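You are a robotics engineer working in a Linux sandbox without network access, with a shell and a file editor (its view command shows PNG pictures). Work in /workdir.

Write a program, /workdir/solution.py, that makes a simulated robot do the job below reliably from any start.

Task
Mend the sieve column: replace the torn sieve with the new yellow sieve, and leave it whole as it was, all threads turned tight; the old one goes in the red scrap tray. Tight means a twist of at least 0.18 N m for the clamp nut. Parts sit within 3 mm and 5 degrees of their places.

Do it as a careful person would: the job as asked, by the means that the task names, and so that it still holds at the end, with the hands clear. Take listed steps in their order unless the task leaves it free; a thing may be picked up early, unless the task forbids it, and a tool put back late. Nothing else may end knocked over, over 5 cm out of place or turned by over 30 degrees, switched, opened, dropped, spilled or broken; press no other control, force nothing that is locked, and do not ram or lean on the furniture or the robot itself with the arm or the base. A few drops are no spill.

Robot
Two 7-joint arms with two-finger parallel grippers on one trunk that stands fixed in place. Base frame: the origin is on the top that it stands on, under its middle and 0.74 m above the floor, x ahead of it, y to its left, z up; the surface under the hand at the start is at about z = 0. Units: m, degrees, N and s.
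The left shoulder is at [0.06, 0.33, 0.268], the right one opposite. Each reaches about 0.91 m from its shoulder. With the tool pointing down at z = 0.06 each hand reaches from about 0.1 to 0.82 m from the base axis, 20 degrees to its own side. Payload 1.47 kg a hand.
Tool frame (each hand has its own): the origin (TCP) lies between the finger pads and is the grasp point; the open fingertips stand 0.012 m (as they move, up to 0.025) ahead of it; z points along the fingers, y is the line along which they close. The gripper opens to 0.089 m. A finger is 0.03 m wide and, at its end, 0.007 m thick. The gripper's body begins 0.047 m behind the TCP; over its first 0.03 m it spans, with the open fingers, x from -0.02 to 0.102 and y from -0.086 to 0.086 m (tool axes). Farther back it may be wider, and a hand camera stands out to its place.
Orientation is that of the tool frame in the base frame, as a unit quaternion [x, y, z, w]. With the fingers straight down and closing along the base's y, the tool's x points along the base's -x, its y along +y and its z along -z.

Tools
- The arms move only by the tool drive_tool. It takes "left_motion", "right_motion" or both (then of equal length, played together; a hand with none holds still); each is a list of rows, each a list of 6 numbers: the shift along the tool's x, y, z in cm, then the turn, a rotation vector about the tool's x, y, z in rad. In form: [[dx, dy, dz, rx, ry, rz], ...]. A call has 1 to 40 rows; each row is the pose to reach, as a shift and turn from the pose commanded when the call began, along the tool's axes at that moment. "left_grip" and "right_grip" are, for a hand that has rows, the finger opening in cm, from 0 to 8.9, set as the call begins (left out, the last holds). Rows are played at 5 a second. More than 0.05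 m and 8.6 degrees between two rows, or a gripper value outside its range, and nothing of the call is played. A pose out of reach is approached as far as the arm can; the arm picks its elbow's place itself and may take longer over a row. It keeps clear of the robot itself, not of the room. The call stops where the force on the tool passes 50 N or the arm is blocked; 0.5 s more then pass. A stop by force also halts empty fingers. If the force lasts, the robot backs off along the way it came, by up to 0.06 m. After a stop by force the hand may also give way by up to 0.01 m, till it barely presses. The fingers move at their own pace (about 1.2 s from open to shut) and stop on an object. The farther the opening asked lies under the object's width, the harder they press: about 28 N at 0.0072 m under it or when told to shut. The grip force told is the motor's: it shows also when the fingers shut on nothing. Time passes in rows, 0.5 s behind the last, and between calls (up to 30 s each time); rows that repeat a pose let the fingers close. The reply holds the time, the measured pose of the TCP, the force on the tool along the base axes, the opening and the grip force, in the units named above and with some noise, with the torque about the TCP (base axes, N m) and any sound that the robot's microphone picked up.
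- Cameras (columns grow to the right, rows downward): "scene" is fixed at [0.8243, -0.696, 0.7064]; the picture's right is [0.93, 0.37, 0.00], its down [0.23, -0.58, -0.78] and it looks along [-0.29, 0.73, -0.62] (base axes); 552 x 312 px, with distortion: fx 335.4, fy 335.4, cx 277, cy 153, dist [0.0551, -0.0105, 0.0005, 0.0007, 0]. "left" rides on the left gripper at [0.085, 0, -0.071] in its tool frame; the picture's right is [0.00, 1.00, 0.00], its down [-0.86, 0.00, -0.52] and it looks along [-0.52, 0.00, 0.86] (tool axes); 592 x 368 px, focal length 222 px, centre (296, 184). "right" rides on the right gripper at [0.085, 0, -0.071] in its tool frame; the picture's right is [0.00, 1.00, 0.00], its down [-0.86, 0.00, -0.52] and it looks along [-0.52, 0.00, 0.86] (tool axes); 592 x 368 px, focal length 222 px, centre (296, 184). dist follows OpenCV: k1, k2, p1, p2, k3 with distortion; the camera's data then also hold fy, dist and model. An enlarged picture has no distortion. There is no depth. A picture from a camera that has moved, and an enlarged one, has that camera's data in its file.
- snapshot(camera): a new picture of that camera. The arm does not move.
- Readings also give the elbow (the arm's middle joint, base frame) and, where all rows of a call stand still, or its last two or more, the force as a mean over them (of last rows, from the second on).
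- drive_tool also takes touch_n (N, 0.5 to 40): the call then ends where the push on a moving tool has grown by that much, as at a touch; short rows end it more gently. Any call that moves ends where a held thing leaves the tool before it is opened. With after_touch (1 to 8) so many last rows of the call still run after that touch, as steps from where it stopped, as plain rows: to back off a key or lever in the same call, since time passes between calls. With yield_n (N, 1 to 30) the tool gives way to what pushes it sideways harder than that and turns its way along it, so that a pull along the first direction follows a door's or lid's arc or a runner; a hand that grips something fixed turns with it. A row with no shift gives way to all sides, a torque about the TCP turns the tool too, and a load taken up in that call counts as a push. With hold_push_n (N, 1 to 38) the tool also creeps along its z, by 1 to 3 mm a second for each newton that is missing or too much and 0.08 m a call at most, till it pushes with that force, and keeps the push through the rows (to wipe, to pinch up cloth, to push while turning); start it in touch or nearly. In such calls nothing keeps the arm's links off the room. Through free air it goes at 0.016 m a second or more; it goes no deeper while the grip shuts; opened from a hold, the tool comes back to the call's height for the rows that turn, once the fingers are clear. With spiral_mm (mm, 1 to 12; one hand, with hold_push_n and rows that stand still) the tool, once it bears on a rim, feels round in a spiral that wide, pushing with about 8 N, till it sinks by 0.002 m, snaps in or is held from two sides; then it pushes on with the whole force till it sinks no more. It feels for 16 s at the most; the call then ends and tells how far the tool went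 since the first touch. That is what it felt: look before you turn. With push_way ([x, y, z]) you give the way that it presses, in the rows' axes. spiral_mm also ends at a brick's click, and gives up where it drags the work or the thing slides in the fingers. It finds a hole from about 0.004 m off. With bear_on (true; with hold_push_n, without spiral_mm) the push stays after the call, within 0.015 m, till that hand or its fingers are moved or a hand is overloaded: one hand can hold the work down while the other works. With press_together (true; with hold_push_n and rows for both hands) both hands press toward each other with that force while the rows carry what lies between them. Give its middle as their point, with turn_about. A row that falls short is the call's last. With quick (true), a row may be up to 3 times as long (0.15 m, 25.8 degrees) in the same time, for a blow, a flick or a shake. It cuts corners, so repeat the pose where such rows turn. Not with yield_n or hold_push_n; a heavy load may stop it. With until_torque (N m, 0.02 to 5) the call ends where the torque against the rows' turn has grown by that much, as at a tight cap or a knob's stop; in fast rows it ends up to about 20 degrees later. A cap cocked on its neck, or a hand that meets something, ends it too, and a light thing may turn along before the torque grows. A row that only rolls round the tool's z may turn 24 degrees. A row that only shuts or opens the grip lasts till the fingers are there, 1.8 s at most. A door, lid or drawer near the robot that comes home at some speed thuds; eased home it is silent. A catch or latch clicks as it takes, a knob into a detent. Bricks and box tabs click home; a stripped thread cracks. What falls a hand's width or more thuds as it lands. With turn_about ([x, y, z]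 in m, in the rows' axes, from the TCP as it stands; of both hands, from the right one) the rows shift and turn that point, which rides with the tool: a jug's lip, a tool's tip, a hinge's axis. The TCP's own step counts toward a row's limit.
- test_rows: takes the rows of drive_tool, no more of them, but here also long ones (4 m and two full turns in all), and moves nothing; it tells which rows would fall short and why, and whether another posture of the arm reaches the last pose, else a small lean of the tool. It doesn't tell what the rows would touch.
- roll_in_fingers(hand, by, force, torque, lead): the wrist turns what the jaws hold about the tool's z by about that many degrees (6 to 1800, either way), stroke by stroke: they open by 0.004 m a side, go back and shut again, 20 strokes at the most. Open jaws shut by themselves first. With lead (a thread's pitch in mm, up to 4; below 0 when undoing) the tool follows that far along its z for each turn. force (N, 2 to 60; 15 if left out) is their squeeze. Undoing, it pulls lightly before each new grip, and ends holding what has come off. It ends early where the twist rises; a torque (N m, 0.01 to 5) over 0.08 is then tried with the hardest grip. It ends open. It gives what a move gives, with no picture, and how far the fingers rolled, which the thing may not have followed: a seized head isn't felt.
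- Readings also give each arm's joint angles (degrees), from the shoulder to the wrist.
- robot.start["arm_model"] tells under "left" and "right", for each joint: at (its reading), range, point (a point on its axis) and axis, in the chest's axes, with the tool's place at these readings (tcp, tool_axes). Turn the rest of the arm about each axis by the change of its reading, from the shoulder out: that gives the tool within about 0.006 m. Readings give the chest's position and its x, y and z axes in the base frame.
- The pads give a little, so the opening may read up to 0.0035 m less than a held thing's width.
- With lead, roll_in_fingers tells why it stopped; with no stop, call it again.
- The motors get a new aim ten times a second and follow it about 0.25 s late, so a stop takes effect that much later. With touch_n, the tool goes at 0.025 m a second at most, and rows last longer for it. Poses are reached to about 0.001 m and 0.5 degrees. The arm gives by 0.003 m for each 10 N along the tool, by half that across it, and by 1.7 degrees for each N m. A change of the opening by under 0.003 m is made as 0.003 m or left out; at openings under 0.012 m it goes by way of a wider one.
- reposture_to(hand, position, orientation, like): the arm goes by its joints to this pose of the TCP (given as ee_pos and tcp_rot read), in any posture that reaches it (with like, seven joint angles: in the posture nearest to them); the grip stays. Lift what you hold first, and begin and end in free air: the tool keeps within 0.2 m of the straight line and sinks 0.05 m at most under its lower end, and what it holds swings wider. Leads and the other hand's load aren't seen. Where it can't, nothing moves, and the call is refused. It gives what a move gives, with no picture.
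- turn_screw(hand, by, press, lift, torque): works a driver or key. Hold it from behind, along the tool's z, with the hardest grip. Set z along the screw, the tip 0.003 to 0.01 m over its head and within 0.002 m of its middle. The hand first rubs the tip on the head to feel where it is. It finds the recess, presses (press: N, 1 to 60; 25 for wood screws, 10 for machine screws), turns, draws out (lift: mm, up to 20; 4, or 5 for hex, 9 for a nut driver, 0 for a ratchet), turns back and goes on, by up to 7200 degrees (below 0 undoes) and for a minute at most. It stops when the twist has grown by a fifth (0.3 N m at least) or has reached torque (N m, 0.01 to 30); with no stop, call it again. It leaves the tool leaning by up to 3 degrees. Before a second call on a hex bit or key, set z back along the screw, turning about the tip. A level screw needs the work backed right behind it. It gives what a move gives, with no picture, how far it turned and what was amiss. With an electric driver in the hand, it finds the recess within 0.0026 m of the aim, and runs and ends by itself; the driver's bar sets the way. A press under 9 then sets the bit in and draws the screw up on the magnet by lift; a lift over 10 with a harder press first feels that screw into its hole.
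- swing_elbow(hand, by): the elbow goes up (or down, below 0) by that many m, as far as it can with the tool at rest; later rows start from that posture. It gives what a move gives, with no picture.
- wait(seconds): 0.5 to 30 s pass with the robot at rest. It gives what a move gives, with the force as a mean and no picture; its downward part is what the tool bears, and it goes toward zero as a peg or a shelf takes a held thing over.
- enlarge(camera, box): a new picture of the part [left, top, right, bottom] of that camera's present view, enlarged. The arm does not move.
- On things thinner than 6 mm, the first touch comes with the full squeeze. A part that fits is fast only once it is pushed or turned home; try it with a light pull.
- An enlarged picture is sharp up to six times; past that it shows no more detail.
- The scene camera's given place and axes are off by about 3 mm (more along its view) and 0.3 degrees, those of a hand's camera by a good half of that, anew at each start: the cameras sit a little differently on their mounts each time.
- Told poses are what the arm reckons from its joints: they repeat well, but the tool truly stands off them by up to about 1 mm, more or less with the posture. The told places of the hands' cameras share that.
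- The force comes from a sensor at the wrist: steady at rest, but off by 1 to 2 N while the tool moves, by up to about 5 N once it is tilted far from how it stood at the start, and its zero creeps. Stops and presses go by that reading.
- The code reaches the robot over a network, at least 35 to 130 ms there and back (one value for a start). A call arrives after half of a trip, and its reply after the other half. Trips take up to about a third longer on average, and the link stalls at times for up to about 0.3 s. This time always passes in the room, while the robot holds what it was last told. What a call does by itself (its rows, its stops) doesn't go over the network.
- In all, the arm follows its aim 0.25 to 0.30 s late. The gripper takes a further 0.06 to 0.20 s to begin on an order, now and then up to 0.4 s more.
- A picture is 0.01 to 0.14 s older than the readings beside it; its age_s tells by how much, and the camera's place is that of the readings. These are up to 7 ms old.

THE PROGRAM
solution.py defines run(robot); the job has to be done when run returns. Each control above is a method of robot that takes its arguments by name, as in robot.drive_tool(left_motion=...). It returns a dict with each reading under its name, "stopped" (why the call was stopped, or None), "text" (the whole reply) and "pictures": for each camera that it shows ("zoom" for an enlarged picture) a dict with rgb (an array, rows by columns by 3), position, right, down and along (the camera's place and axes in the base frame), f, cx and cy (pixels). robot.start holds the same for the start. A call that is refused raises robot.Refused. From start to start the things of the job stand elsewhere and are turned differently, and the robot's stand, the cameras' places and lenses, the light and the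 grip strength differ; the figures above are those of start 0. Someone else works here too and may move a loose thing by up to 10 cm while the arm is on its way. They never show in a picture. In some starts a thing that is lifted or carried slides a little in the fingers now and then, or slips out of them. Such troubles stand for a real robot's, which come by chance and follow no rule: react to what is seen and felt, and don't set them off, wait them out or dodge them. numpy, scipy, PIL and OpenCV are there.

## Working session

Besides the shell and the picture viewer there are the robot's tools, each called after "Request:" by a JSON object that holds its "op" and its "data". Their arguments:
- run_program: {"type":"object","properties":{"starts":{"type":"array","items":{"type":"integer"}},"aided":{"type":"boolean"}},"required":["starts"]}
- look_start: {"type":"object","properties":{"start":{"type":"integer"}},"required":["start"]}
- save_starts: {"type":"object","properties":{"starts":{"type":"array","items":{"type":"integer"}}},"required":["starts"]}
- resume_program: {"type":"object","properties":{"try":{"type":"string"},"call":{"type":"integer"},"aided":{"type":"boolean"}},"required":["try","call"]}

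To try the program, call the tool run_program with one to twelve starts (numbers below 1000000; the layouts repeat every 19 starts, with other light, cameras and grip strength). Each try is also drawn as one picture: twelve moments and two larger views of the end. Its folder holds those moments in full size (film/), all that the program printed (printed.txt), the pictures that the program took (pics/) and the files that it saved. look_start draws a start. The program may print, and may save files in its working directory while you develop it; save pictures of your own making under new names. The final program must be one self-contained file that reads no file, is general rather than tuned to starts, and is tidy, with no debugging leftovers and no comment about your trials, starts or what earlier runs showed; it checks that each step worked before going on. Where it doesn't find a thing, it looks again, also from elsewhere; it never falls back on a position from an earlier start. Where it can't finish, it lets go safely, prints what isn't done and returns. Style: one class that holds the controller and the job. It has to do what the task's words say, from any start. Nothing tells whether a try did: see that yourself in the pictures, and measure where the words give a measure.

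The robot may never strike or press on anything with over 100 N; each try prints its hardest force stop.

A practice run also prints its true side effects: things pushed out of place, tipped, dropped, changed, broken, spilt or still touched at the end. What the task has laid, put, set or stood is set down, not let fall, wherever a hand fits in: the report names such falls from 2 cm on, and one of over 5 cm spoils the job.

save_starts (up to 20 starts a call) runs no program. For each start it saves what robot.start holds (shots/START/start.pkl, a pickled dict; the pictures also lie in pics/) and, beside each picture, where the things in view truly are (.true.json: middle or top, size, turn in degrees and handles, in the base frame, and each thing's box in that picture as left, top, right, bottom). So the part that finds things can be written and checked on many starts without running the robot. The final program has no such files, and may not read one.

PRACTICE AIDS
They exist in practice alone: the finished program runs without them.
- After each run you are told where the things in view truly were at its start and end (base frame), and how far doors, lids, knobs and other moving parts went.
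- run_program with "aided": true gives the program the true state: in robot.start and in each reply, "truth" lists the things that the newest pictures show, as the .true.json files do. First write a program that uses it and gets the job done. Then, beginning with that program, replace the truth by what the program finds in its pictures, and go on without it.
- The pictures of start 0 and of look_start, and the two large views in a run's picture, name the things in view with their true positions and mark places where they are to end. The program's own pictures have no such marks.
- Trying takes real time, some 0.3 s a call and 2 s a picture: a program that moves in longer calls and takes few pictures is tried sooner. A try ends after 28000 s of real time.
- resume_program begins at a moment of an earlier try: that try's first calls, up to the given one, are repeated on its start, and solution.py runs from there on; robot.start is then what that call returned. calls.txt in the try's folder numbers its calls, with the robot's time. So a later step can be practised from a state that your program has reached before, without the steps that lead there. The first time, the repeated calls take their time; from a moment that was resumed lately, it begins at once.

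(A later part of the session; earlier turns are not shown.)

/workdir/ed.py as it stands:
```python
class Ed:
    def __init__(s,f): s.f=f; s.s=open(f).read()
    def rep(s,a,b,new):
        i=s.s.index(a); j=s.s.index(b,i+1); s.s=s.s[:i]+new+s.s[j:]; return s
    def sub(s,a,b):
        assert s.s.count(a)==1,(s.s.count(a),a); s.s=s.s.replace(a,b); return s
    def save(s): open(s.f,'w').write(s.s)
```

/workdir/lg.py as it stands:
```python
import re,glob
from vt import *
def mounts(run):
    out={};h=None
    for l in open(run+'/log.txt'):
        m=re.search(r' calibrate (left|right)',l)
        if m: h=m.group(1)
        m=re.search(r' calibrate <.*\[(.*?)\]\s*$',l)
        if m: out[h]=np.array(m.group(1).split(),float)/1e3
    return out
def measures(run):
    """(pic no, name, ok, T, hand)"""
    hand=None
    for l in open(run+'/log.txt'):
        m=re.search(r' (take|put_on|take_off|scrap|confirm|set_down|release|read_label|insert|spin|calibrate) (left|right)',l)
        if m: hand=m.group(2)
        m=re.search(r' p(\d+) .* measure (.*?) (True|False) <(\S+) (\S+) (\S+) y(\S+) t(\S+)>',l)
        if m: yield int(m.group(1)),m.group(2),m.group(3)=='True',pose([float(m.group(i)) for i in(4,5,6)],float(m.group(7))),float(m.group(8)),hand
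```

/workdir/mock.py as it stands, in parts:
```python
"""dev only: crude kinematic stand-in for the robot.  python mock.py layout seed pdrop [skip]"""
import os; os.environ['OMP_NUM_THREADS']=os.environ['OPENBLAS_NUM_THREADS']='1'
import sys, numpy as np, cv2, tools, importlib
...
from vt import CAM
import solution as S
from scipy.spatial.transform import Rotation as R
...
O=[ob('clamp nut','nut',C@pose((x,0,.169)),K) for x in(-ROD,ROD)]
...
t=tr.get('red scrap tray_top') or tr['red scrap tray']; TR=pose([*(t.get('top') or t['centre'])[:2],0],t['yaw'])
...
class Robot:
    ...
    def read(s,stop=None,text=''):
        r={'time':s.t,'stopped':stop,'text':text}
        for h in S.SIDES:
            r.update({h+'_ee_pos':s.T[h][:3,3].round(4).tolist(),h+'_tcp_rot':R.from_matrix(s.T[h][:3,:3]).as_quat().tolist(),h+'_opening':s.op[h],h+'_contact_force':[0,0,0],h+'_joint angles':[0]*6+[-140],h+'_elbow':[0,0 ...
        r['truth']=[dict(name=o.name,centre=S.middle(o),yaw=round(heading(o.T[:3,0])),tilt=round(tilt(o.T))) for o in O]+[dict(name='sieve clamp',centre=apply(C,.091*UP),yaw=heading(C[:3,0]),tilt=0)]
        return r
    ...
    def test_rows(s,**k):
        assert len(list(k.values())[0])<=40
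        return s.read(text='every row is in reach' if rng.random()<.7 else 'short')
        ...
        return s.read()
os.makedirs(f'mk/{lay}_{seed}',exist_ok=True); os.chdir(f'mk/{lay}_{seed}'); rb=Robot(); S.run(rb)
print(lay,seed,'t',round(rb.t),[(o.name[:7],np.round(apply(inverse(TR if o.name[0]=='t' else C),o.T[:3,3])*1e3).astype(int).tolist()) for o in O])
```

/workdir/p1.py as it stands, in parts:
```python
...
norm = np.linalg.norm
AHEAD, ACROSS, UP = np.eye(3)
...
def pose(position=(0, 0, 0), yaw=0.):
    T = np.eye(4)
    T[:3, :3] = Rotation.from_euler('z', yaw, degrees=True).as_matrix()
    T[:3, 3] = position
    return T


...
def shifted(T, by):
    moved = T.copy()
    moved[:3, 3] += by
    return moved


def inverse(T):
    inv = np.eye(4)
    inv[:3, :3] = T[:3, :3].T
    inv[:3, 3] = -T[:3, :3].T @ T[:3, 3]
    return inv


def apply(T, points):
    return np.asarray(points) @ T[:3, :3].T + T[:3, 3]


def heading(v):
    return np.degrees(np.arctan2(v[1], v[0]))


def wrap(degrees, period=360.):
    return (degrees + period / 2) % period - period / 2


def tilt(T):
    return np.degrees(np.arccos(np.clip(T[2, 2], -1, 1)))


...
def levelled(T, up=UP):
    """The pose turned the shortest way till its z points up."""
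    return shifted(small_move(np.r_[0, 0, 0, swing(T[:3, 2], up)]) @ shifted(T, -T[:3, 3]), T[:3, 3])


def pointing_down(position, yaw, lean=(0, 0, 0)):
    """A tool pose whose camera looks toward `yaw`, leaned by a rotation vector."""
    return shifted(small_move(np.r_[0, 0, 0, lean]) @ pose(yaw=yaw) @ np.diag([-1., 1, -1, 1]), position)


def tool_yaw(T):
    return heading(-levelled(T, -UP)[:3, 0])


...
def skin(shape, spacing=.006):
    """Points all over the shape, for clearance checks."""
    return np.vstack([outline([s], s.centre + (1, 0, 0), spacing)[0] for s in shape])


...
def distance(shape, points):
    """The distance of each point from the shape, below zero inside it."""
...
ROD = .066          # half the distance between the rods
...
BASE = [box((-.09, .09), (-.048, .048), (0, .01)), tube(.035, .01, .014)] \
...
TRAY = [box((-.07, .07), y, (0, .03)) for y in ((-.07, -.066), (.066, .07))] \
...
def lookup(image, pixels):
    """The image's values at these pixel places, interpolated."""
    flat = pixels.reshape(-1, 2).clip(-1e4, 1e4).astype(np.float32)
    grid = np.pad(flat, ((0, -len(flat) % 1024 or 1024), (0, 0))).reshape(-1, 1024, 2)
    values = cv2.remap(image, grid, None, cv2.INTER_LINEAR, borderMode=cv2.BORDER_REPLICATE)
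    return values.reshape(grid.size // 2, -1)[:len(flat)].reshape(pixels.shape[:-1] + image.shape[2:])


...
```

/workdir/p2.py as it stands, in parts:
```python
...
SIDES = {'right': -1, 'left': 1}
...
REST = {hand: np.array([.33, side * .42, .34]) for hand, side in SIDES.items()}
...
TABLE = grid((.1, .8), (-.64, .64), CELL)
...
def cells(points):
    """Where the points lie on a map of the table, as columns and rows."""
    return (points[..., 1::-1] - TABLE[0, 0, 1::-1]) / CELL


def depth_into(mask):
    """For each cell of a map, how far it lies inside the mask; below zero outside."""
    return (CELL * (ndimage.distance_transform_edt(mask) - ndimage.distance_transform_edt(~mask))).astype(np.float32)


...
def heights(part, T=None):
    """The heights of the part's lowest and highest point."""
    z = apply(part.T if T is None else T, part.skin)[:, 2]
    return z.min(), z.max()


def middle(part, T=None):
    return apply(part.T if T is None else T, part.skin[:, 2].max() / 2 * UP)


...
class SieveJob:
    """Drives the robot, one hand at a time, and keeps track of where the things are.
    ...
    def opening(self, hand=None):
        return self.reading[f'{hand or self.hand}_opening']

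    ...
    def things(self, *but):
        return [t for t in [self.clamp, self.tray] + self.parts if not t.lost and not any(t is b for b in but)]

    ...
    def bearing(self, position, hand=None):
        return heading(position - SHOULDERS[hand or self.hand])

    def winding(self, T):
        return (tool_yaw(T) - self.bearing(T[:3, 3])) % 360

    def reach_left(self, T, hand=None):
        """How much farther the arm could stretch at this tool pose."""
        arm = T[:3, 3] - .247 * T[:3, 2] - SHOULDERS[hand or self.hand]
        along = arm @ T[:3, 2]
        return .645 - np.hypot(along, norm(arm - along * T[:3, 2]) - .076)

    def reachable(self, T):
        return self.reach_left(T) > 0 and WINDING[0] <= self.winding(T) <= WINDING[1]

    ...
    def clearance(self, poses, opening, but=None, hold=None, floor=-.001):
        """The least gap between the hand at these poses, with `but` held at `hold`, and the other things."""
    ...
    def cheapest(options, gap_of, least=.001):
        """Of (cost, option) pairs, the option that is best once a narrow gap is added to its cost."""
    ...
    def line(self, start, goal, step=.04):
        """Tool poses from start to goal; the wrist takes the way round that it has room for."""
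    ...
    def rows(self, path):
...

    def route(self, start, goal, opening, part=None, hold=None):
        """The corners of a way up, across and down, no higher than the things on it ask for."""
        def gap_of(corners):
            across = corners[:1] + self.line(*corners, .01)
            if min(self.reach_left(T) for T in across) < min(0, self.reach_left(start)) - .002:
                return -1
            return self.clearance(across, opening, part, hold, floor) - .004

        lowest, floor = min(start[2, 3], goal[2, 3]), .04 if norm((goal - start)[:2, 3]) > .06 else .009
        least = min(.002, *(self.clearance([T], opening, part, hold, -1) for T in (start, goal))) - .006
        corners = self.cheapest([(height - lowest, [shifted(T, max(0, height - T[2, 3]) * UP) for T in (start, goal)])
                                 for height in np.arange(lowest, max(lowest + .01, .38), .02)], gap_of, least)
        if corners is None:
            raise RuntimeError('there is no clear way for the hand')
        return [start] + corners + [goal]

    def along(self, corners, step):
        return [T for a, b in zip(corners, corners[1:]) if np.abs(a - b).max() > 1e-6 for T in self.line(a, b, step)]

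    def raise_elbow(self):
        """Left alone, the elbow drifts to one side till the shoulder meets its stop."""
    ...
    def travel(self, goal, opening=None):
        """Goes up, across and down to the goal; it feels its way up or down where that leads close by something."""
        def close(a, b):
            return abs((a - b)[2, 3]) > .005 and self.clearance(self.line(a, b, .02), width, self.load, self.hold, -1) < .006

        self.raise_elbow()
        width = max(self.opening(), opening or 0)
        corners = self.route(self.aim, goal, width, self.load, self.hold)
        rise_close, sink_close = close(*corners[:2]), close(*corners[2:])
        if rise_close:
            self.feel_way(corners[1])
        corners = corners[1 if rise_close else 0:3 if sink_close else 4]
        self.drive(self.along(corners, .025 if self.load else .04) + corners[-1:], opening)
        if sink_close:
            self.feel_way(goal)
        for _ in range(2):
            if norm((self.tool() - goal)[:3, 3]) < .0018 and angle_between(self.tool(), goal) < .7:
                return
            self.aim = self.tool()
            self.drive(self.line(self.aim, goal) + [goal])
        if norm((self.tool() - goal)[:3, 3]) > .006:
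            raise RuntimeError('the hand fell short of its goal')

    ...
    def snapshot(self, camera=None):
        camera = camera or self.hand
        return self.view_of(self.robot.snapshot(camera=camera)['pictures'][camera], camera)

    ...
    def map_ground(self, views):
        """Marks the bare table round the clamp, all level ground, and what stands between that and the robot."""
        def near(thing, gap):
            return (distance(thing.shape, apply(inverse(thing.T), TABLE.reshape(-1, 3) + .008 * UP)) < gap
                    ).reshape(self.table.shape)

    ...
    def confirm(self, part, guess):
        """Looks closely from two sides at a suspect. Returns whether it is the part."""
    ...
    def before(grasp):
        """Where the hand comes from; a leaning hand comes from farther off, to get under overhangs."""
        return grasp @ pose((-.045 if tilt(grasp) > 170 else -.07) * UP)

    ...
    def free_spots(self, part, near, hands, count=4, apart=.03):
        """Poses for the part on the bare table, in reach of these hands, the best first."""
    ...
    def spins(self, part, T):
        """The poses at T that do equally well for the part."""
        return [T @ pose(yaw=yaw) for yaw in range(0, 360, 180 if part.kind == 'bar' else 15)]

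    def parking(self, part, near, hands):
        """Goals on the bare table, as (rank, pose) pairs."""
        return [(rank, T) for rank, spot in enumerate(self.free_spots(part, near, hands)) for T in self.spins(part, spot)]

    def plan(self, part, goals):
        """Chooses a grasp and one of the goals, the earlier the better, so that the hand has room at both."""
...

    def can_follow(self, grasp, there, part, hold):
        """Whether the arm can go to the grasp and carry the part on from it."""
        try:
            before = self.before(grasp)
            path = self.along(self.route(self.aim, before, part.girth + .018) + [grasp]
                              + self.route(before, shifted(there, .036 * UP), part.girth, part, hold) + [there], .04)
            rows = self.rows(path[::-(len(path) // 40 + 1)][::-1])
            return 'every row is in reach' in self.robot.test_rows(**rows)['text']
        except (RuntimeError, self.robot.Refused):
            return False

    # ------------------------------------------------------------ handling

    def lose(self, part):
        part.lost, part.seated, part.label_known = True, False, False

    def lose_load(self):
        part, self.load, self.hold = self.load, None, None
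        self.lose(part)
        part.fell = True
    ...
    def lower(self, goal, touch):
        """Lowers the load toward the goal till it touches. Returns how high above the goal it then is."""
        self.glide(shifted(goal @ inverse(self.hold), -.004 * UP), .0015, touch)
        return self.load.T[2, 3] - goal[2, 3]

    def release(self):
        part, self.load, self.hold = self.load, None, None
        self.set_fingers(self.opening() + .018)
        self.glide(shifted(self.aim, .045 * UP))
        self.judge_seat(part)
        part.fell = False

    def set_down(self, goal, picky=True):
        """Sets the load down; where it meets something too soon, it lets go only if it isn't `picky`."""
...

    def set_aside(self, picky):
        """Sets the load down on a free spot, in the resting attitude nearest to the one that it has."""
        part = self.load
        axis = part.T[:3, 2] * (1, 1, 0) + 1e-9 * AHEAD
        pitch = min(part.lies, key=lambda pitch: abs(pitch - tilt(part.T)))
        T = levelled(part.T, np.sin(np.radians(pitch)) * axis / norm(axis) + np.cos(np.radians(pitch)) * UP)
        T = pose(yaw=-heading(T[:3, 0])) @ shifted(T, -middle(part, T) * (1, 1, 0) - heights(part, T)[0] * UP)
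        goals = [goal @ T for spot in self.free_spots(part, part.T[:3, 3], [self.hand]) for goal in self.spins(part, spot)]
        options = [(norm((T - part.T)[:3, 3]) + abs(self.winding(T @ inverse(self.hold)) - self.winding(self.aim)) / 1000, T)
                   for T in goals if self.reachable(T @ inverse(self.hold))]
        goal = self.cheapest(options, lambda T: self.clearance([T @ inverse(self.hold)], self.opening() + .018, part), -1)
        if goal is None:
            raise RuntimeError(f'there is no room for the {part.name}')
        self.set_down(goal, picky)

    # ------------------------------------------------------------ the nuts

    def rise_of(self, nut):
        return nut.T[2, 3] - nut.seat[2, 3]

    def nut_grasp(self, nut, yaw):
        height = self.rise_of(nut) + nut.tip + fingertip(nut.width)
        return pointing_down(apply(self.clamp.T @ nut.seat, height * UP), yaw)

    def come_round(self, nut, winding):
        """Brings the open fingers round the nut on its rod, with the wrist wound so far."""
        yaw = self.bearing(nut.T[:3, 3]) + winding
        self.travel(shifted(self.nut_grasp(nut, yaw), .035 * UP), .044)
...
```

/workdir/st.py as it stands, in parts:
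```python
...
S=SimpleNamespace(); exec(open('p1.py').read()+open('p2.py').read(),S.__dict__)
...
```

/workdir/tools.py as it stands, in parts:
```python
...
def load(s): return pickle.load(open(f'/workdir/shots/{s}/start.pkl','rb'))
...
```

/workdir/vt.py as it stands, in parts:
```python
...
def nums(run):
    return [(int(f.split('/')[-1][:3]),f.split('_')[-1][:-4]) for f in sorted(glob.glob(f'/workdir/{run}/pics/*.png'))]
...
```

View /workdir/runs/024_start57/film.png

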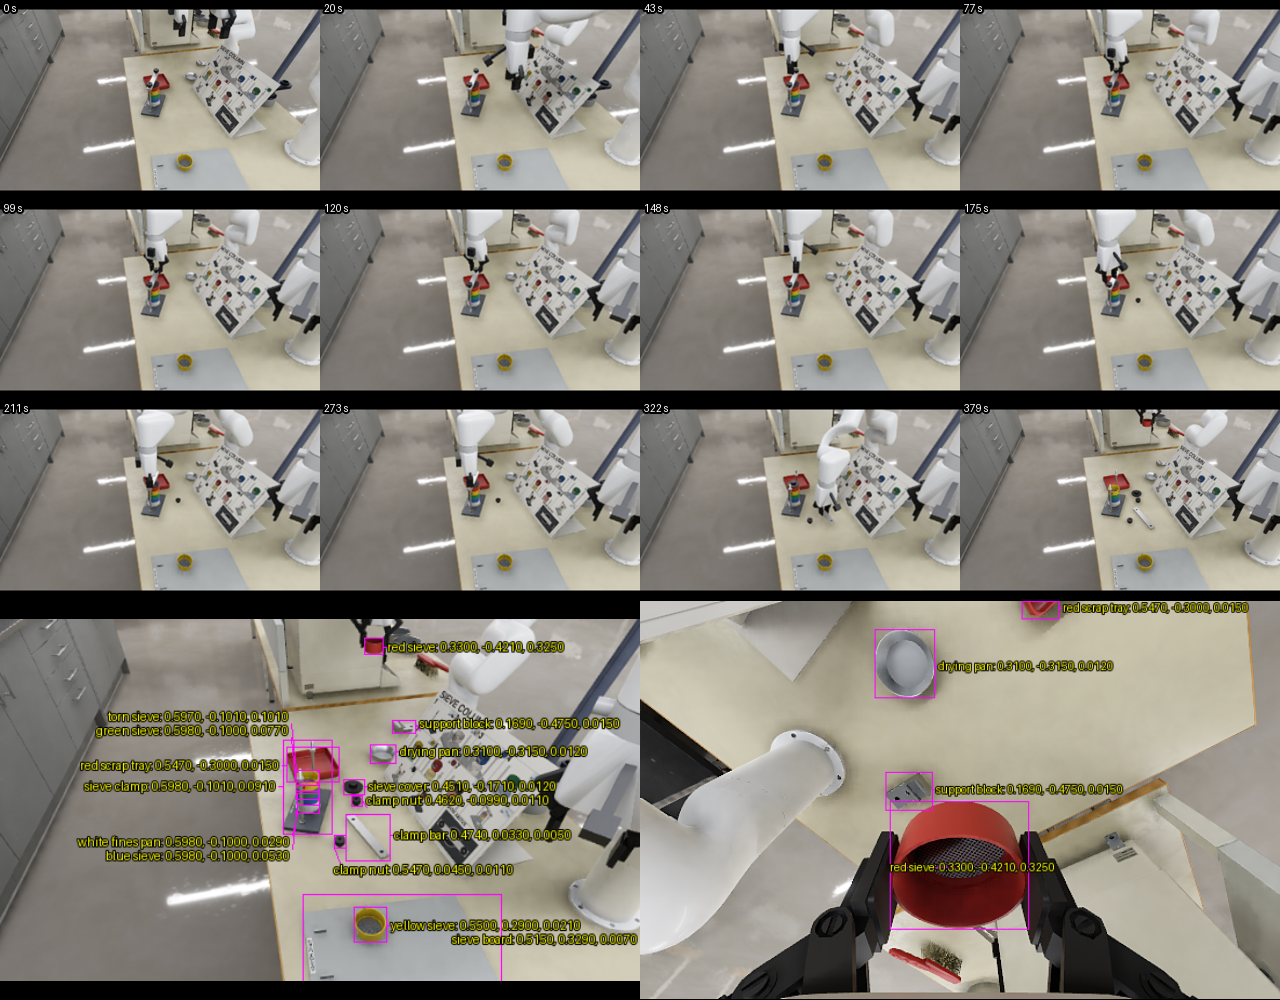

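```bash
cd /workdir; tail -n 22 runs/024_start57/calls.txt | tr '\n' ';'; echo; grep -E 'take |set_down|travel' runs/022_start19/log.txt | sed -n '1,400p' | grep -A3 'take right red' | head -12 | cut -c1-160; python - <<'E'
import json,glob
for f in sorted(glob.glob('/workdir/shots/0/**/*.true.json',recursive=True))[:3]:
    d=json.load(open(f)); print(f,[ (t.get('name')) for t in (d if isinstance(d,list) else d.get('things',d))][:30])
E
```

```text
185 344.2 s drive_tool;186 344.2 s enlarge;187 349.6 s drive_tool;188 349.7 s enlarge;189 351.5 s drive_tool;190 354.0 s drive_tool;191 356.0 s drive_tool;192 357.2 s drive_tool;193 357.2 s enlarge;194 361.4 s drive_tool;195 361.4 s snapshot;196 361.5 s enlarge;197 361.6 s enlarge;198 361.9 s enlarge;199 363.5 s drive_tool;200 363.5 s enlarge;201 364.4 s drive_tool;202 366.8 s drive_tool;203 368.9 s drive_tool;204 370.9 s drive_tool;205 371.0 s enlarge;206 379.1 s drive_tool;
 214 p83   444.0   take right red sieve <0.5991 -0.1017 0.1390 y-144.4 t0.0> 0.06
 215 p83   450.1    travel <0.5991 -0.1017 0.1840 y-144.4 t0.0> [ 0.2968 -0.0597 -0.4257] q1237 [ 24  24  -1 -13] elb 0.51
 221 p85   458.3   set_down right <0.4360 0.0800 0.0000 y90.0 t0.0>
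 222 p85   464.6    travel <0.4350 0.0796 0.0652 y-119.9 t0.3> [ 0.0793 -0.7642 -0.578 ] q1237 [40 28  8 -9] elb 0.50
--
 371 p153  744.5   take right red sieve <0.4534 0.1411 0.0297 y-129.4 t0.0> 0.06
 372 p153  746.2    travel <0.4534 0.1411 0.0747 y-129.4 t0.0> [0.3027 0.0708 0.4279] q1237 [52 37 -2 -2] elb 0.47
 379 p155  759.1    travel <0.5982 -0.1012 0.1600 y-155.6 t0.2> [ 0.1899 -0.2696  0.0387] q1237 [ 35  26 -14  -6] elb 0.51
 393 p163  770.6    travel <0.6432 -0.1125 0.1800 y165.8 t0.0> [-0.0768  0.2738 -0.6649] q1237 [ 34  34 -19  28] elb 0.49
/workdir/shots/0/pics/000_left.true.json ['sieve clamp', 'white fines pan', 'blue sieve', 'green sieve', 'yellow sieve', 'red sieve', 'sieve cover', 'clamp bar', 'clamp nut', 'clamp nut', 'torn sieve', 'red scrap tray', 'leaflet', 'drying pan', 'red scrap tray']
/workdir/shots/0/pics/000_right.true.json ['sieve clamp', 'white fines pan', 'blue sieve', 'green sieve', 'yellow sieve', 'red sieve', 'sieve cover', 'clamp bar', 'clamp nut', 'clamp nut', 'torn sieve', 'red scrap tray', 'leaflet', 'drying pan', 'red scrap tray']
/workdir/shots/0/pics/000_scene.true.json ['sieve clamp', 'white fines pan', 'blue sieve', 'green sieve', 'yellow sieve', 'red sieve', 'sieve cover', 'clamp bar', 'clamp nut', 'clamp nut', 'torn sieve', 'red scrap tray', 'leaflet', 'drying pan', 'red scrap tray']
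```

```bash
cd /workdir; cat > r57.py <<'E'
from st import *
import time
run='runs/024_start57'
def mk():
    st=tools.load(0); job=S.SieveJob(SimpleNamespace(start=st,Refused=Exception,test_rows=lambda **k:{'text':'every row is in reach'}))
    C=pose((.598,-.101,0),65.5); job.clamp.T=C; job.clamp.lost=False
    job.tray.T=pose((.547,-.3,0),95); job.tray.lost=False
    for p in job.parts[1:]: p.T,p.lost,p.seated=C@p.seat,False,True
    job.new.T=pose((.55,.29,.004)); job.new.lost=False
    views=[]
    for n,c in nums(run):
        if c in('left','right') and n<16:
            v=lv(run,n,.06 if n else .089,cam=c); views.append(v)
    job.map_ground(views)
    for p,(x,y,yaw) in zip(job.nuts+[job.bar,job.cover],[(.462,-.099,0),(.547,.045,0),(.474,.033,105),(.451,-.171,0)]): p.T=pose((x,y,0),yaw); p.seated=False
    job.hand='right'; job.aim=pointing_down((.598,-.101,.18),-144)
    return job,views
if __name__=='__main__':
    job,views=mk(); print(len(views)); r=job.red
    m=np.dstack([job.table*255,job.ground*120,(job.tall_distance<0)*255]).astype(np.uint8)[::-1,::-1]; cv2.imwrite('v/a.png',cv2.resize(m,None,fx=3,fy=3))
    spots=job.free_spots(r,r.T[:3,3],['right']); print([T[:2,3] for T in spots])
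    g,goal=job.plan(r,job.parking(r,r.T[:3,3],['right'])); hold=inverse(g)@r.T; print(g[:3,3],tool_yaw(g),goal[:3,3],tool_yaw(goal@inverse(hold)))
    for sp in spots:
        there=shifted(pose(sp[:3,3],heading(goal[:3,0]))@inverse(hold),.036*UP)
        try: print(sp[:2,3],[c[2,3] for c in job.route(shifted(g,.012*UP),there,.06,r,hold)])
        except RuntimeError as e: print(sp[:2,3],e,[round(job.reach_left(shifted(there,(z-there[2,3])*UP)),3) for z in(.07,.12,.16,.2,.24,.28)])
E
python r57.py
```

```text
5
[array([0.616, 0.08 ]), array([0.58 , 0.116]), array([0.544, 0.128]), array([ 0.412, -0.04 ])]
[ 0.598  -0.101   0.1395] -144.50000000000003 [0.616 0.08  0.   ] -135.0
[0.616 0.08 ] there is no clear way for the hand [np.float64(0.028), np.float64(0.022), np.float64(0.015), np.float64(0.005), np.float64(-0.008), np.float64(-0.022)]
[0.58  0.116] [np.float64(0.15150000000000002), np.float64(0.22550000000000003), np.float64(0.22550000000000003), np.float64(0.0655)]
[0.544 0.128] [np.float64(0.15150000000000002), np.float64(0.22550000000000003), np.float64(0.22550000000000003), np.float64(0.0655)]
[ 0.412 -0.04 ] [np.float64(0.15150000000000002), np.float64(0.32550000000000007), np.float64(0.32550000000000007), np.float64(0.0655)]
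```

```bash
cd /workdir; python - <<'E'
from ed import Ed
e=Ed('p2.py')
e.rep("    def route(self","    def along(self",'''    def route(self, start, goal, opening, part=None, hold=None):
        """The corners of a way up, across and down, no higher than the things on it ask for; None if there is none."""
        def raised(T, height):
            poses = (shifted(T, rise * UP) for rise in np.arange(height - T[2, 3], 0, -.005))
            return next((higher for higher in poses if self.reach_left(higher) >= stretch), T)

        def gap_of(corners):
            across = corners[:1] + self.line(*corners, .01)
            if min(self.reach_left(T) for T in across) < stretch:
                return -1
            return self.clearance(across, opening, part, hold, floor) - .004

        stretch = min(0, self.reach_left(start)) - .002
        lowest, floor = min(start[2, 3], goal[2, 3]), .04 if norm((goal - start)[:2, 3]) > .06 else .009
        least = min(.002, *(self.clearance([T], opening, part, hold, -1) for T in (start, goal))) - .006
        corners = self.cheapest([(height - lowest, [raised(T, height) for T in (start, goal)])
                                 for height in np.arange(lowest, max(lowest + .01, .38), .02)], gap_of, least)
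        return corners and [start] + corners + [goal]

''')
e.sub('''        rise_close, sink_close =''','''        if corners is None:
            raise RuntimeError('there is no clear way for the hand')
        rise_close, sink_close =''')
e.rep("    def can_follow(self","    # ------------------------------------------------------------ handling",'''    def can_follow(self, grasp, there, part, hold):
        """Whether the arm can go to the grasp and carry the part on from it."""
        come = self.route(self.aim, self.before(grasp), part.girth + .018)
        go = self.route(self.before(grasp), shifted(there, .036 * UP), part.girth, part, hold)
        if come is None or go is None:
            return False
        path = self.along(come + [grasp] + go + [there], .04)
        try:
            return 'every row is in reach' in self.robot.test_rows(**self.rows(path[::-(len(path) // 40 + 1)][::-1]))['text']
        except self.robot.Refused:
            return False

''')
e.rep("    def set_aside(self","    # ------------------------------------------------------------ the nuts",'''    def set_aside(self, picky):
        """Sets the load down on a free spot, in the resting attitude nearest to the one that it has.

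        If the hand can get to none, it lowers the load where it is till something bears it.
        """
        def gap_of(goal):
            tool = goal @ inverse(self.hold)
            way = self.route(self.aim, shifted(tool, .036 * UP), self.opening(), part, self.hold)
            return self.clearance([tool], self.opening() + .018, part) if way else -1

        part = self.load
        axis = part.T[:3, 2] * (1, 1, 0) + 1e-9 * AHEAD
        pitch = min(part.lies, key=lambda pitch: abs(pitch - tilt(part.T)))
        T = levelled(part.T, np.sin(np.radians(pitch)) * axis / norm(axis) + np.cos(np.radians(pitch)) * UP)
        T = pose(yaw=-heading(T[:3, 0])) @ shifted(T, -middle(part, T) * (1, 1, 0) - heights(part, T)[0] * UP)
        goals = [goal @ T for spot in self.free_spots(part, part.T[:3, 3], [self.hand], 6, .05)
                 for goal in self.spins(part, spot)]
        options = [(norm((T - part.T)[:3, 3]) + abs(self.winding(T @ inverse(self.hold)) - self.winding(self.aim)) / 1000, T)
                   for T in goals if self.reachable(T @ inverse(self.hold))]
        goal = self.cheapest(options, gap_of, -.01)
        if goal is None:
            self.lower(shifted(part.T, -heights(part)[0] * UP), 3)
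            self.release()
        else:
            self.set_down(goal, picky)

''')
e.save()
E
grep -n "def along" -A3 p2.py; sed -i 's/try: print(sp\[:2,3\],\[c\[2,3\] for c in job.route(shifted(g,.012\*UP),there,.06,r,hold)\])/try: print(sp[:2,3],[round(c[2,3],3) for c in job.route(shifted(g,.012*UP),there,.06,r,hold) or []])/' r57.py; python r57.py; ls -d runs/0{16,20,22,23}_start*/map_dev.png | wc -l
```

```text
289:    def along(self, corners, step):
290-        return [T for a, b in zip(corners, corners[1:]) if np.abs(a - b).max() > 1e-6 for T in self.line(a, b, step)]
291-
292-    def raise_elbow(self):
5
[array([0.616, 0.08 ]), array([0.58 , 0.116]), array([0.544, 0.128]), array([ 0.412, -0.04 ])]
[ 0.598  -0.101   0.1395] -144.50000000000003 [0.616 0.08  0.   ] -135.0
[0.616 0.08 ] [np.float64(0.152), np.float64(0.246), np.float64(0.221), np.float64(0.066)]
[0.58  0.116] [np.float64(0.152), np.float64(0.246), np.float64(0.236), np.float64(0.066)]
[0.544 0.128] [np.float64(0.152), np.float64(0.226), np.float64(0.226), np.float64(0.066)]
[ 0.412 -0.04 ] [np.float64(0.152), np.float64(0.326), np.float64(0.326), np.float64(0.066)]
48
```

```bash
cd /workdir; cat > pm.py <<'E'
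"""dev only: planning stress test with perfect perception.  python pm.py seed0 seed1 pdrop"""
import os; os.environ['OMP_NUM_THREADS']=os.environ['OPENBLAS_NUM_THREADS']='1'
import sys,glob,time,types,traceback,numpy as np,cv2
src=open('mock.py').read(); src=src[:src.index("os.makedirs(f'mk")].replace('import solution as S','')
S=types.ModuleType('S'); exec(open('p1.py').read()+open('p2.py').read(),S.__dict__); S._log=lambda *a:ev.append(' '.join(map(str,a[:2]))); S._s=str
from p1 import *
maps=sorted(glob.glob('runs/0[12]*_start*/map_dev.png')); maps=[m for m in maps if m[5:8] in('016','020','022','023')]
a,b,pd=int(sys.argv[1]),int(sys.argv[2]),sys.argv[3]
for seed in range(a,b):
    ev=[]; r=np.random.default_rng(seed); mp=maps[r.integers(len(maps))]; lay=int(mp.split('start')[1].split('/')[0])%19
    G={'S':S,'__name__':'m'}; sys.argv=['m',str(lay),str(seed),pd]; exec(src,G); O,C,TR=G['O'],G['C'],G['TR']
    m=cv2.imread(mp)[::-1,::-1]; table,ground,tall=m[...,0]>0,m[...,1]>0,m[...,2]>0
    P=S.TABLE.reshape(-1,3); near=lambda sh,T,g:(distance(sh,apply(inverse(T),P+.008*UP))<g).reshape(table.shape)
    edge=S.depth_into(np.logical_or.accumulate(ground[::-1])[::-1])
    if seed%3:
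        free=ndimage.binary_closing(table|near(BASE,C,.035)&ground&(edge>.012),iterations=4)&~near(TRAY,TR,.02); room=S.depth_into(free); td=S.depth_into(~tall)
        for _ in range(300):
            N=pose((r.uniform(.44,.605),r.uniform(-.16,.16),0),r.uniform(20,150)); c=S.cells(apply(N,skin(BASE[:1])))
            far=apply(N,[(-ROD,0,.25),(ROD,0,.25)])
            if lookup(room,c).min()>.008 and lookup(td,c).min()>.05 and far[:,0].max()<.635:
                D=N@inverse(C); C[:]=N
                for o in O[:-1]: o.T=D@o.T
                table=free&~near(BASE,C,.012); break
    G['Robot'].pic=lambda s,cam,bx=None:dict(rgb=np.zeros((4,4,3)),position=(s.T.get(cam,np.eye(4))@G['CAM'])[:3,3],**{k:(s.T.get(cam,np.eye(4))@G['CAM'])[:3,i] for i,k in enumerate(('right','down','along'))},f=222,cx=2,cy=2)
    rb=G['Robot']()
    def fit_(views,shape,T,*a,**k):
        if len(shape)>=len(BASE): return shifted(C,r.normal(size=3)*(3e-4,3e-4,0)),.85,np.zeros(6)
        o=min([o for o in O if o.shape is shape],key=lambda o:norm(S.middle(o)-S.middle(o,T)))
        return (shifted(o.T,r.normal(size=3)*3e-4),.85,None) if norm(S.middle(o)-S.middle(o,T))<.014 else (T,0.,None)
    S.fit=fit_; S.label_votes=lambda v,T:np.where(abs(wrap(np.arange(360)+90))<29,1.,-1.)
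    class J(S.SieveJob):
        moved=False
        def survey(s):
            s.clamp.T,s.clamp.lost,s.tray.T,s.tray.lost=C.copy(),False,TR.copy(),False
            for p in s.parts[1:]: p.T,p.seated,p.label_known,p.lost=C@p.seat,True,True,False
            s.new.T,s.new.lost=O[-1].T.copy(),False; s.table,s.ground,s.tall_distance,s.edge_distance=table.copy(),ground,S.depth_into(~tall),edge
            for h,side in S.SIDES.items(): rb.T[h]=s.aims[h]=pointing_down(S.REST[h],s.bearing(S.REST[h],h)+180)
            s.reading=rb.read()
        def close_ups(s,*a): return [s.snapshot()]
        def find_tray(s,v): return True
        def drive(s,path,*a,**k):
            if min(s.reach_left(T) for T in path)<-.004: ev.append('REACH %.4f'%min(s.reach_left(T) for T in path))
            g=s.clearance(path[::2]+path[-1:],min(s.opening(),a[0] if a and a[0] is not None else 1),s.load,s.hold,-1) if len(path)>5 and not k and np.abs(path[0]-path[-1])[:3,3].max()>.02 else 1
            if g<0:
                td=s.tall_distance; s.tall_distance=np.ones_like(td); g=s.clearance(path[::2]+path[-1:],s.opening(),s.load,s.hold,-1); s.tall_distance=td
                if g<0: ev.append('HIT %.4f %s'%(g,traceback.extract_stack()[-3].name))
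            return super().drive(path,*a,**k)
        def real(s,p): return min([o for o in O if o.name==p.name and not any(q is not p and not q.lost and norm((q.T-o.T)[:3,3])<.005 for q in s.parts)],key=lambda o:norm((o.T-p.T)[:3,3]))
        def search(s,p):
            o=s.real(p)
            if not s.confirm(p,o.T.copy()): raise LookupError('confirm')
        def recognise(s,p,v,g): return g,.9
        def attend(s,p,goal=None):
            if not p.lost and not p.seated and p is not s.torn and heights(p)[1]<.04 and goal is not None and not s.moved and r.random()<.15:
                o=s.real(p); on=S.depth_into(s.ground&(s.edge_distance>0))
                for _ in range(50):
                    d=r.uniform(.04,.1); a=r.uniform(0,7); N=shifted(o.T,(d*np.cos(a),d*np.sin(a),0)); N[2,3]=rb.floor(o,N); W=apply(N,o.skin)
                    if lookup(on,S.cells(W)).min()>.01 and all(distance(t.shape,apply(inverse(t.T),W)).min()>.02 for t in s.things(p)) and abs(apply(inverse(TR),N[:3,3])[:2]).max()>.08:
                        o.T=N; s.moved=True; ev.append('moved '+p.name); break
            return super().attend(p,goal)
        def let_go(s):
            e=sys.exc_info()[1]
            if e and 'slipped' not in str(e): ev.append('!! '+str(e)[:50]+' @'+'/'.join(f.name for f in traceback.extract_tb(e.__traceback__)[1:4]))
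            return super().let_go()
    heights=S.heights; t0=time.time(); job=J(rb)
    try: job.run()
    except Exception: ev.append(traceback.format_exc()[-600:])
    ok=all(norm(apply(inverse(C),o.T[:3,3])-p.seat[:3,3])<.003 for o,p in zip(O[2:5]+O[6:],(job.bar,job.cover,job.red,job.new))) and all(o.thread is not None and o.thread<.0006 for o in O[:2])
    print(seed,'OK' if ok else 'FAIL',mp[5:16],np.round([*C[:2,3],heading(C[:3,0])],3).tolist(),'t%d cpu%d'%(rb.t,time.time()-t0),ev[:7],flush=True)
E
(timeout 560 python pm.py 0 40 0 > pa.txt 2>&1 & timeout 560 python pm.py 40 80 0 > pb.txt 2>&1; wait); cat pa.txt pb.txt | cut -c1-330 | grep -v '\[\]$'; cat pa.txt pb.txt | wc -l
```

```text
2 OK 023_start44 [0.539, 0.073, 44.427] t699 cpu15 ['moved sieve cover']
3 OK 023_start23 [0.517, -0.131, 107.0] t743 cpu17 ['moved clamp nut']
4 OK 022_start47 [0.54, -0.04, 124.247] t675 cpu13 ['moved clamp nut']
5 OK 022_start45 [0.548, -0.085, 76.543] t699 cpu15 ['moved red sieve']
6 OK 020_start40 [0.511, -0.116, 35.0] t728 cpu14 ['moved clamp bar']
7 OK 023_start53 [0.49, -0.071, 53.133] t680 cpu14 ['moved sieve cover']
8 OK 022_start47 [0.584, -0.035, 76.925] t687 cpu14 ['moved sieve cover']
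9 OK 020_start39 [0.535, 0.098, 138.0] t701 cpu12 ['!! the clamp nut does not come free @take_off/park/move']
10 OK 023_start22 [0.474, 0.105, 39.407] t676 cpu13 ['moved clamp bar']
12 OK 022_start28 [0.476, -0.01, 131.0] t691 cpu13 ['moved yellow sieve']
16 OK 022_start20 [0.47, 0.063, 40.15] t702 cpu15 ['!! the clamp nut does not come free @take_off/park/move']
17 OK 022_start48 [0.467, 0.018, 67.85] t705 cpu16 ['moved clamp bar']
18 OK 023_start50 [0.493, -0.094, 131.0] t701 cpu16 ['moved clamp nut']
20 OK 023_start50 [0.516, -0.121, 87.939] t682 cpu15 ['moved yellow sieve']
24 OK 020_start37 [0.502, -0.038, 43.0] t681 cpu16 ['moved sieve cover']
25 OK 022_start19 [0.538, 0.093, 56.222] t679 cpu16 ['moved yellow sieve']
28 OK 022_start44 [0.576, -0.11, 137.86] t717 cpu16 ['moved clamp nut']
29 OK 023_start52 [0.524, 0.006, 54.476] t693 cpu14 ['moved yellow sieve']
30 OK 016_start24 [0.56, 0.015, 132.0] t680 cpu14 ['moved yellow sieve']
34 OK 016_start22 [0.52, 0.092, 134.494] t682 cpu12 ['moved clamp bar']
40 OK 022_start21 [0.496, 0.033, 114.982] t672 cpu14 ['moved red sieve']
42 OK 016_start23 [0.517, -0.131, 107.0] t692 cpu13 ['moved clamp nut']
43 OK 022_start19 [0.537, -0.088, 117.733] t689 cpu14 ['!! the clamp nut does not come free @take_off/park/move']
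44 OK 022_start45 [0.496, 0.057, 100.149] t664 cpu13 ['moved yellow sieve']
47 OK 016_start23 [0.564, -0.011, 33.484] t699 cpu14 ['moved clamp bar']
48 OK 016_start25 [0.556, -0.067, 140.0] t706 cpu16 ['moved sieve cover']
49 OK 016_start21 [0.538, -0.035, 101.081] t675 cpu12 ['moved yellow sieve']
55 OK 023_start54 [0.521, 0.081, 111.55] t710 cpu17 ['!! the clamp nut does not come free @take_off/park/move', 'moved clamp bar']
56 OK 020_start36 [0.499, 0.028, 53.933] t681 cpu14 ['moved sieve cover']
57 OK 016_start22 [0.488, 0.15, 148.0] t681 cpu14 ['moved yellow sieve']
58 OK 022_start19 [0.585, -0.082, 47.095] t708 cpu16 ['moved sieve cover']
59 OK 023_start22 [0.51, 0.066, 34.221] t724 cpu22 ['moved clamp nut']
60 OK 016_start27 [0.489, -0.108, 99.0] t697 cpu17 ['moved yellow sieve']
61 OK 020_start39 [0.55, 0.033, 94.507] t680 cpu16 ['moved clamp bar']
62 OK 020_start40 [0.544, -0.022, 128.133] t691 cpu16 ['moved clamp nut']
63 OK 020_start40 [0.511, -0.116, 35.0] t694 cpu15 ['moved clamp bar']
64 OK 022_start19 [0.543, -0.112, 24.396] t700 cpu16 ['moved yellow sieve']
65 OK 016_start27 [0.526, -0.04, 49.728] t680 cpu16 ['moved yellow sieve']
66 OK 023_start53 [0.507, -0.131, 134.0] t670 cpu15 ['moved red sieve']
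69 OK 016_start21 [0.511, -0.116, 35.0] t686 cpu14 ['moved yellow sieve']
70 OK 022_start44 [0.559, -0.057, 145.479] t682 cpu13 ['moved yellow sieve']
71 OK 023_start53 [0.573, -0.039, 60.794] t730 cpu15 ['moved clamp nut']
72 OK 023_start53 [0.507, -0.131, 134.0] t670 cpu12 ['moved yellow sieve']
74 OK 016_start28 [0.533, 0.008, 20.516] t712 cpu14 ['moved clamp bar']
75 OK 022_start44 [0.556, -0.067, 140.0] t694 cpu13 ['moved yellow sieve']
73
```

```bash
cd /workdir && ls && wc -l p1.py p2.py solution.py && diff p2.py p2_v6.py
```

```text
an2.py
anom.py
br.py
bt.py
build.py
core0.py
dimfit.py
e1.py
e2.py
e_drop.py
e_elbow.py
e_short.py
ed.py
final_v6.py
fk.py
lab.py
lg.py
m1.txt
m2.txt
mk
mock.py
mounts.pkl
p1.py
p1_v1.py
p1_v2.py
p1_v3.py
p1_v4.py
p1_v5.py
p1_v6.py
p2.py
p2_v1.py
p2_v2.py
p2_v3.py
p2_v4.py
p2_v5.py
p2_v6.py
p9.py
pa.txt
pb.txt
pics
pm.py
r57.py
rt.py
runs
s1.txt
s2.txt
shots
slides.py
solution.py
st.py
st2.py
st3.py
start0
t1.py
t10.py
t11.py
t2.py
t3.py
t4.py
t5.py
t6.py
t7.py
t8.py
t9.py
tools.py
tr.py
tr2.py
v
vt.py
x1.py
   492 p1.py
  1218 p2.py
  1693 solution.py
  3403 total
271,275c271
<         """The corners of a way up, across and down, no higher than the things on it ask for; None if there is none."""
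<         def raised(T, height):
<             poses = (shifted(T, rise * UP) for rise in np.arange(height - T[2, 3], 0, -.005))
<             return next((higher for higher in poses if self.reach_left(higher) >= stretch), T)
< 
---
>         """The corners of a way up, across and down, no higher than the things on it ask for."""
278c274
<             if min(self.reach_left(T) for T in across) < stretch:
---
>             if min(self.reach_left(T) for T in across) < min(0, self.reach_left(start)) - .002:
282d277
<         stretch = min(0, self.reach_left(start)) - .002
285c280
<         corners = self.cheapest([(height - lowest, [raised(T, height) for T in (start, goal)])
---
>         corners = self.cheapest([(height - lowest, [shifted(T, max(0, height - T[2, 3]) * UP) for T in (start, goal)])
287c282,284
<         return corners and [start] + corners + [goal]
---
>         if corners is None:
>             raise RuntimeError('there is no clear way for the hand')
>         return [start] + corners + [goal]
315,316d311
<         if corners is None:
<             raise RuntimeError('there is no clear way for the hand')
863,867d857
<         come = self.route(self.aim, self.before(grasp), part.girth + .018)
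<         go = self.route(self.before(grasp), shifted(there, .036 * UP), part.girth, part, hold)
<         if come is None or go is None:
<             return False
<         path = self.along(come + [grasp] + go + [there], .04)
869,870c859,864
<             return 'every row is in reach' in self.robot.test_rows(**self.rows(path[::-(len(path) // 40 + 1)][::-1]))['text']
<         except self.robot.Refused:
---
>             before = self.before(grasp)
>             path = self.along(self.route(self.aim, before, part.girth + .018) + [grasp]
>                               + self.route(before, shifted(there, .036 * UP), part.girth, part, hold) + [there], .04)
>             rows = self.rows(path[::-(len(path) // 40 + 1)][::-1])
>             return 'every row is in reach' in self.robot.test_rows(**rows)['text']
>         except (RuntimeError, self.robot.Refused):
979,987c973
<         """Sets the load down on a free spot, in the resting attitude nearest to the one that it has.
< 
<         If the hand can get to none, it lowers the load where it is till something bears it.
<         """
<         def gap_of(goal):
<             tool = goal @ inverse(self.hold)
<             way = self.route(self.aim, shifted(tool, .036 * UP), self.opening(), part, self.hold)
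<             return self.clearance([tool], self.opening() + .018, part) if way else -1
< 
---
>         """Sets the load down on a free spot, in the resting attitude nearest to the one that it has."""
993,994c979
<         goals = [goal @ T for spot in self.free_spots(part, part.T[:3, 3], [self.hand], 6, .05)
<                  for goal in self.spins(part, spot)]
---
>         goals = [goal @ T for spot in self.free_spots(part, part.T[:3, 3], [self.hand]) for goal in self.spins(part, spot)]
997c982
<         goal = self.cheapest(options, gap_of, -.01)
---
>         goal = self.cheapest(options, lambda T: self.clearance([T @ inverse(self.hold)], self.opening() + .018, part), -1)
999,1002c984,985
<             self.lower(shifted(part.T, -heights(part)[0] * UP), 3)
<             self.release()
<         else:
<             self.set_down(goal, picky)
---
>             raise RuntimeError(f'there is no room for the {part.name}')
>         self.set_down(goal, picky)
```

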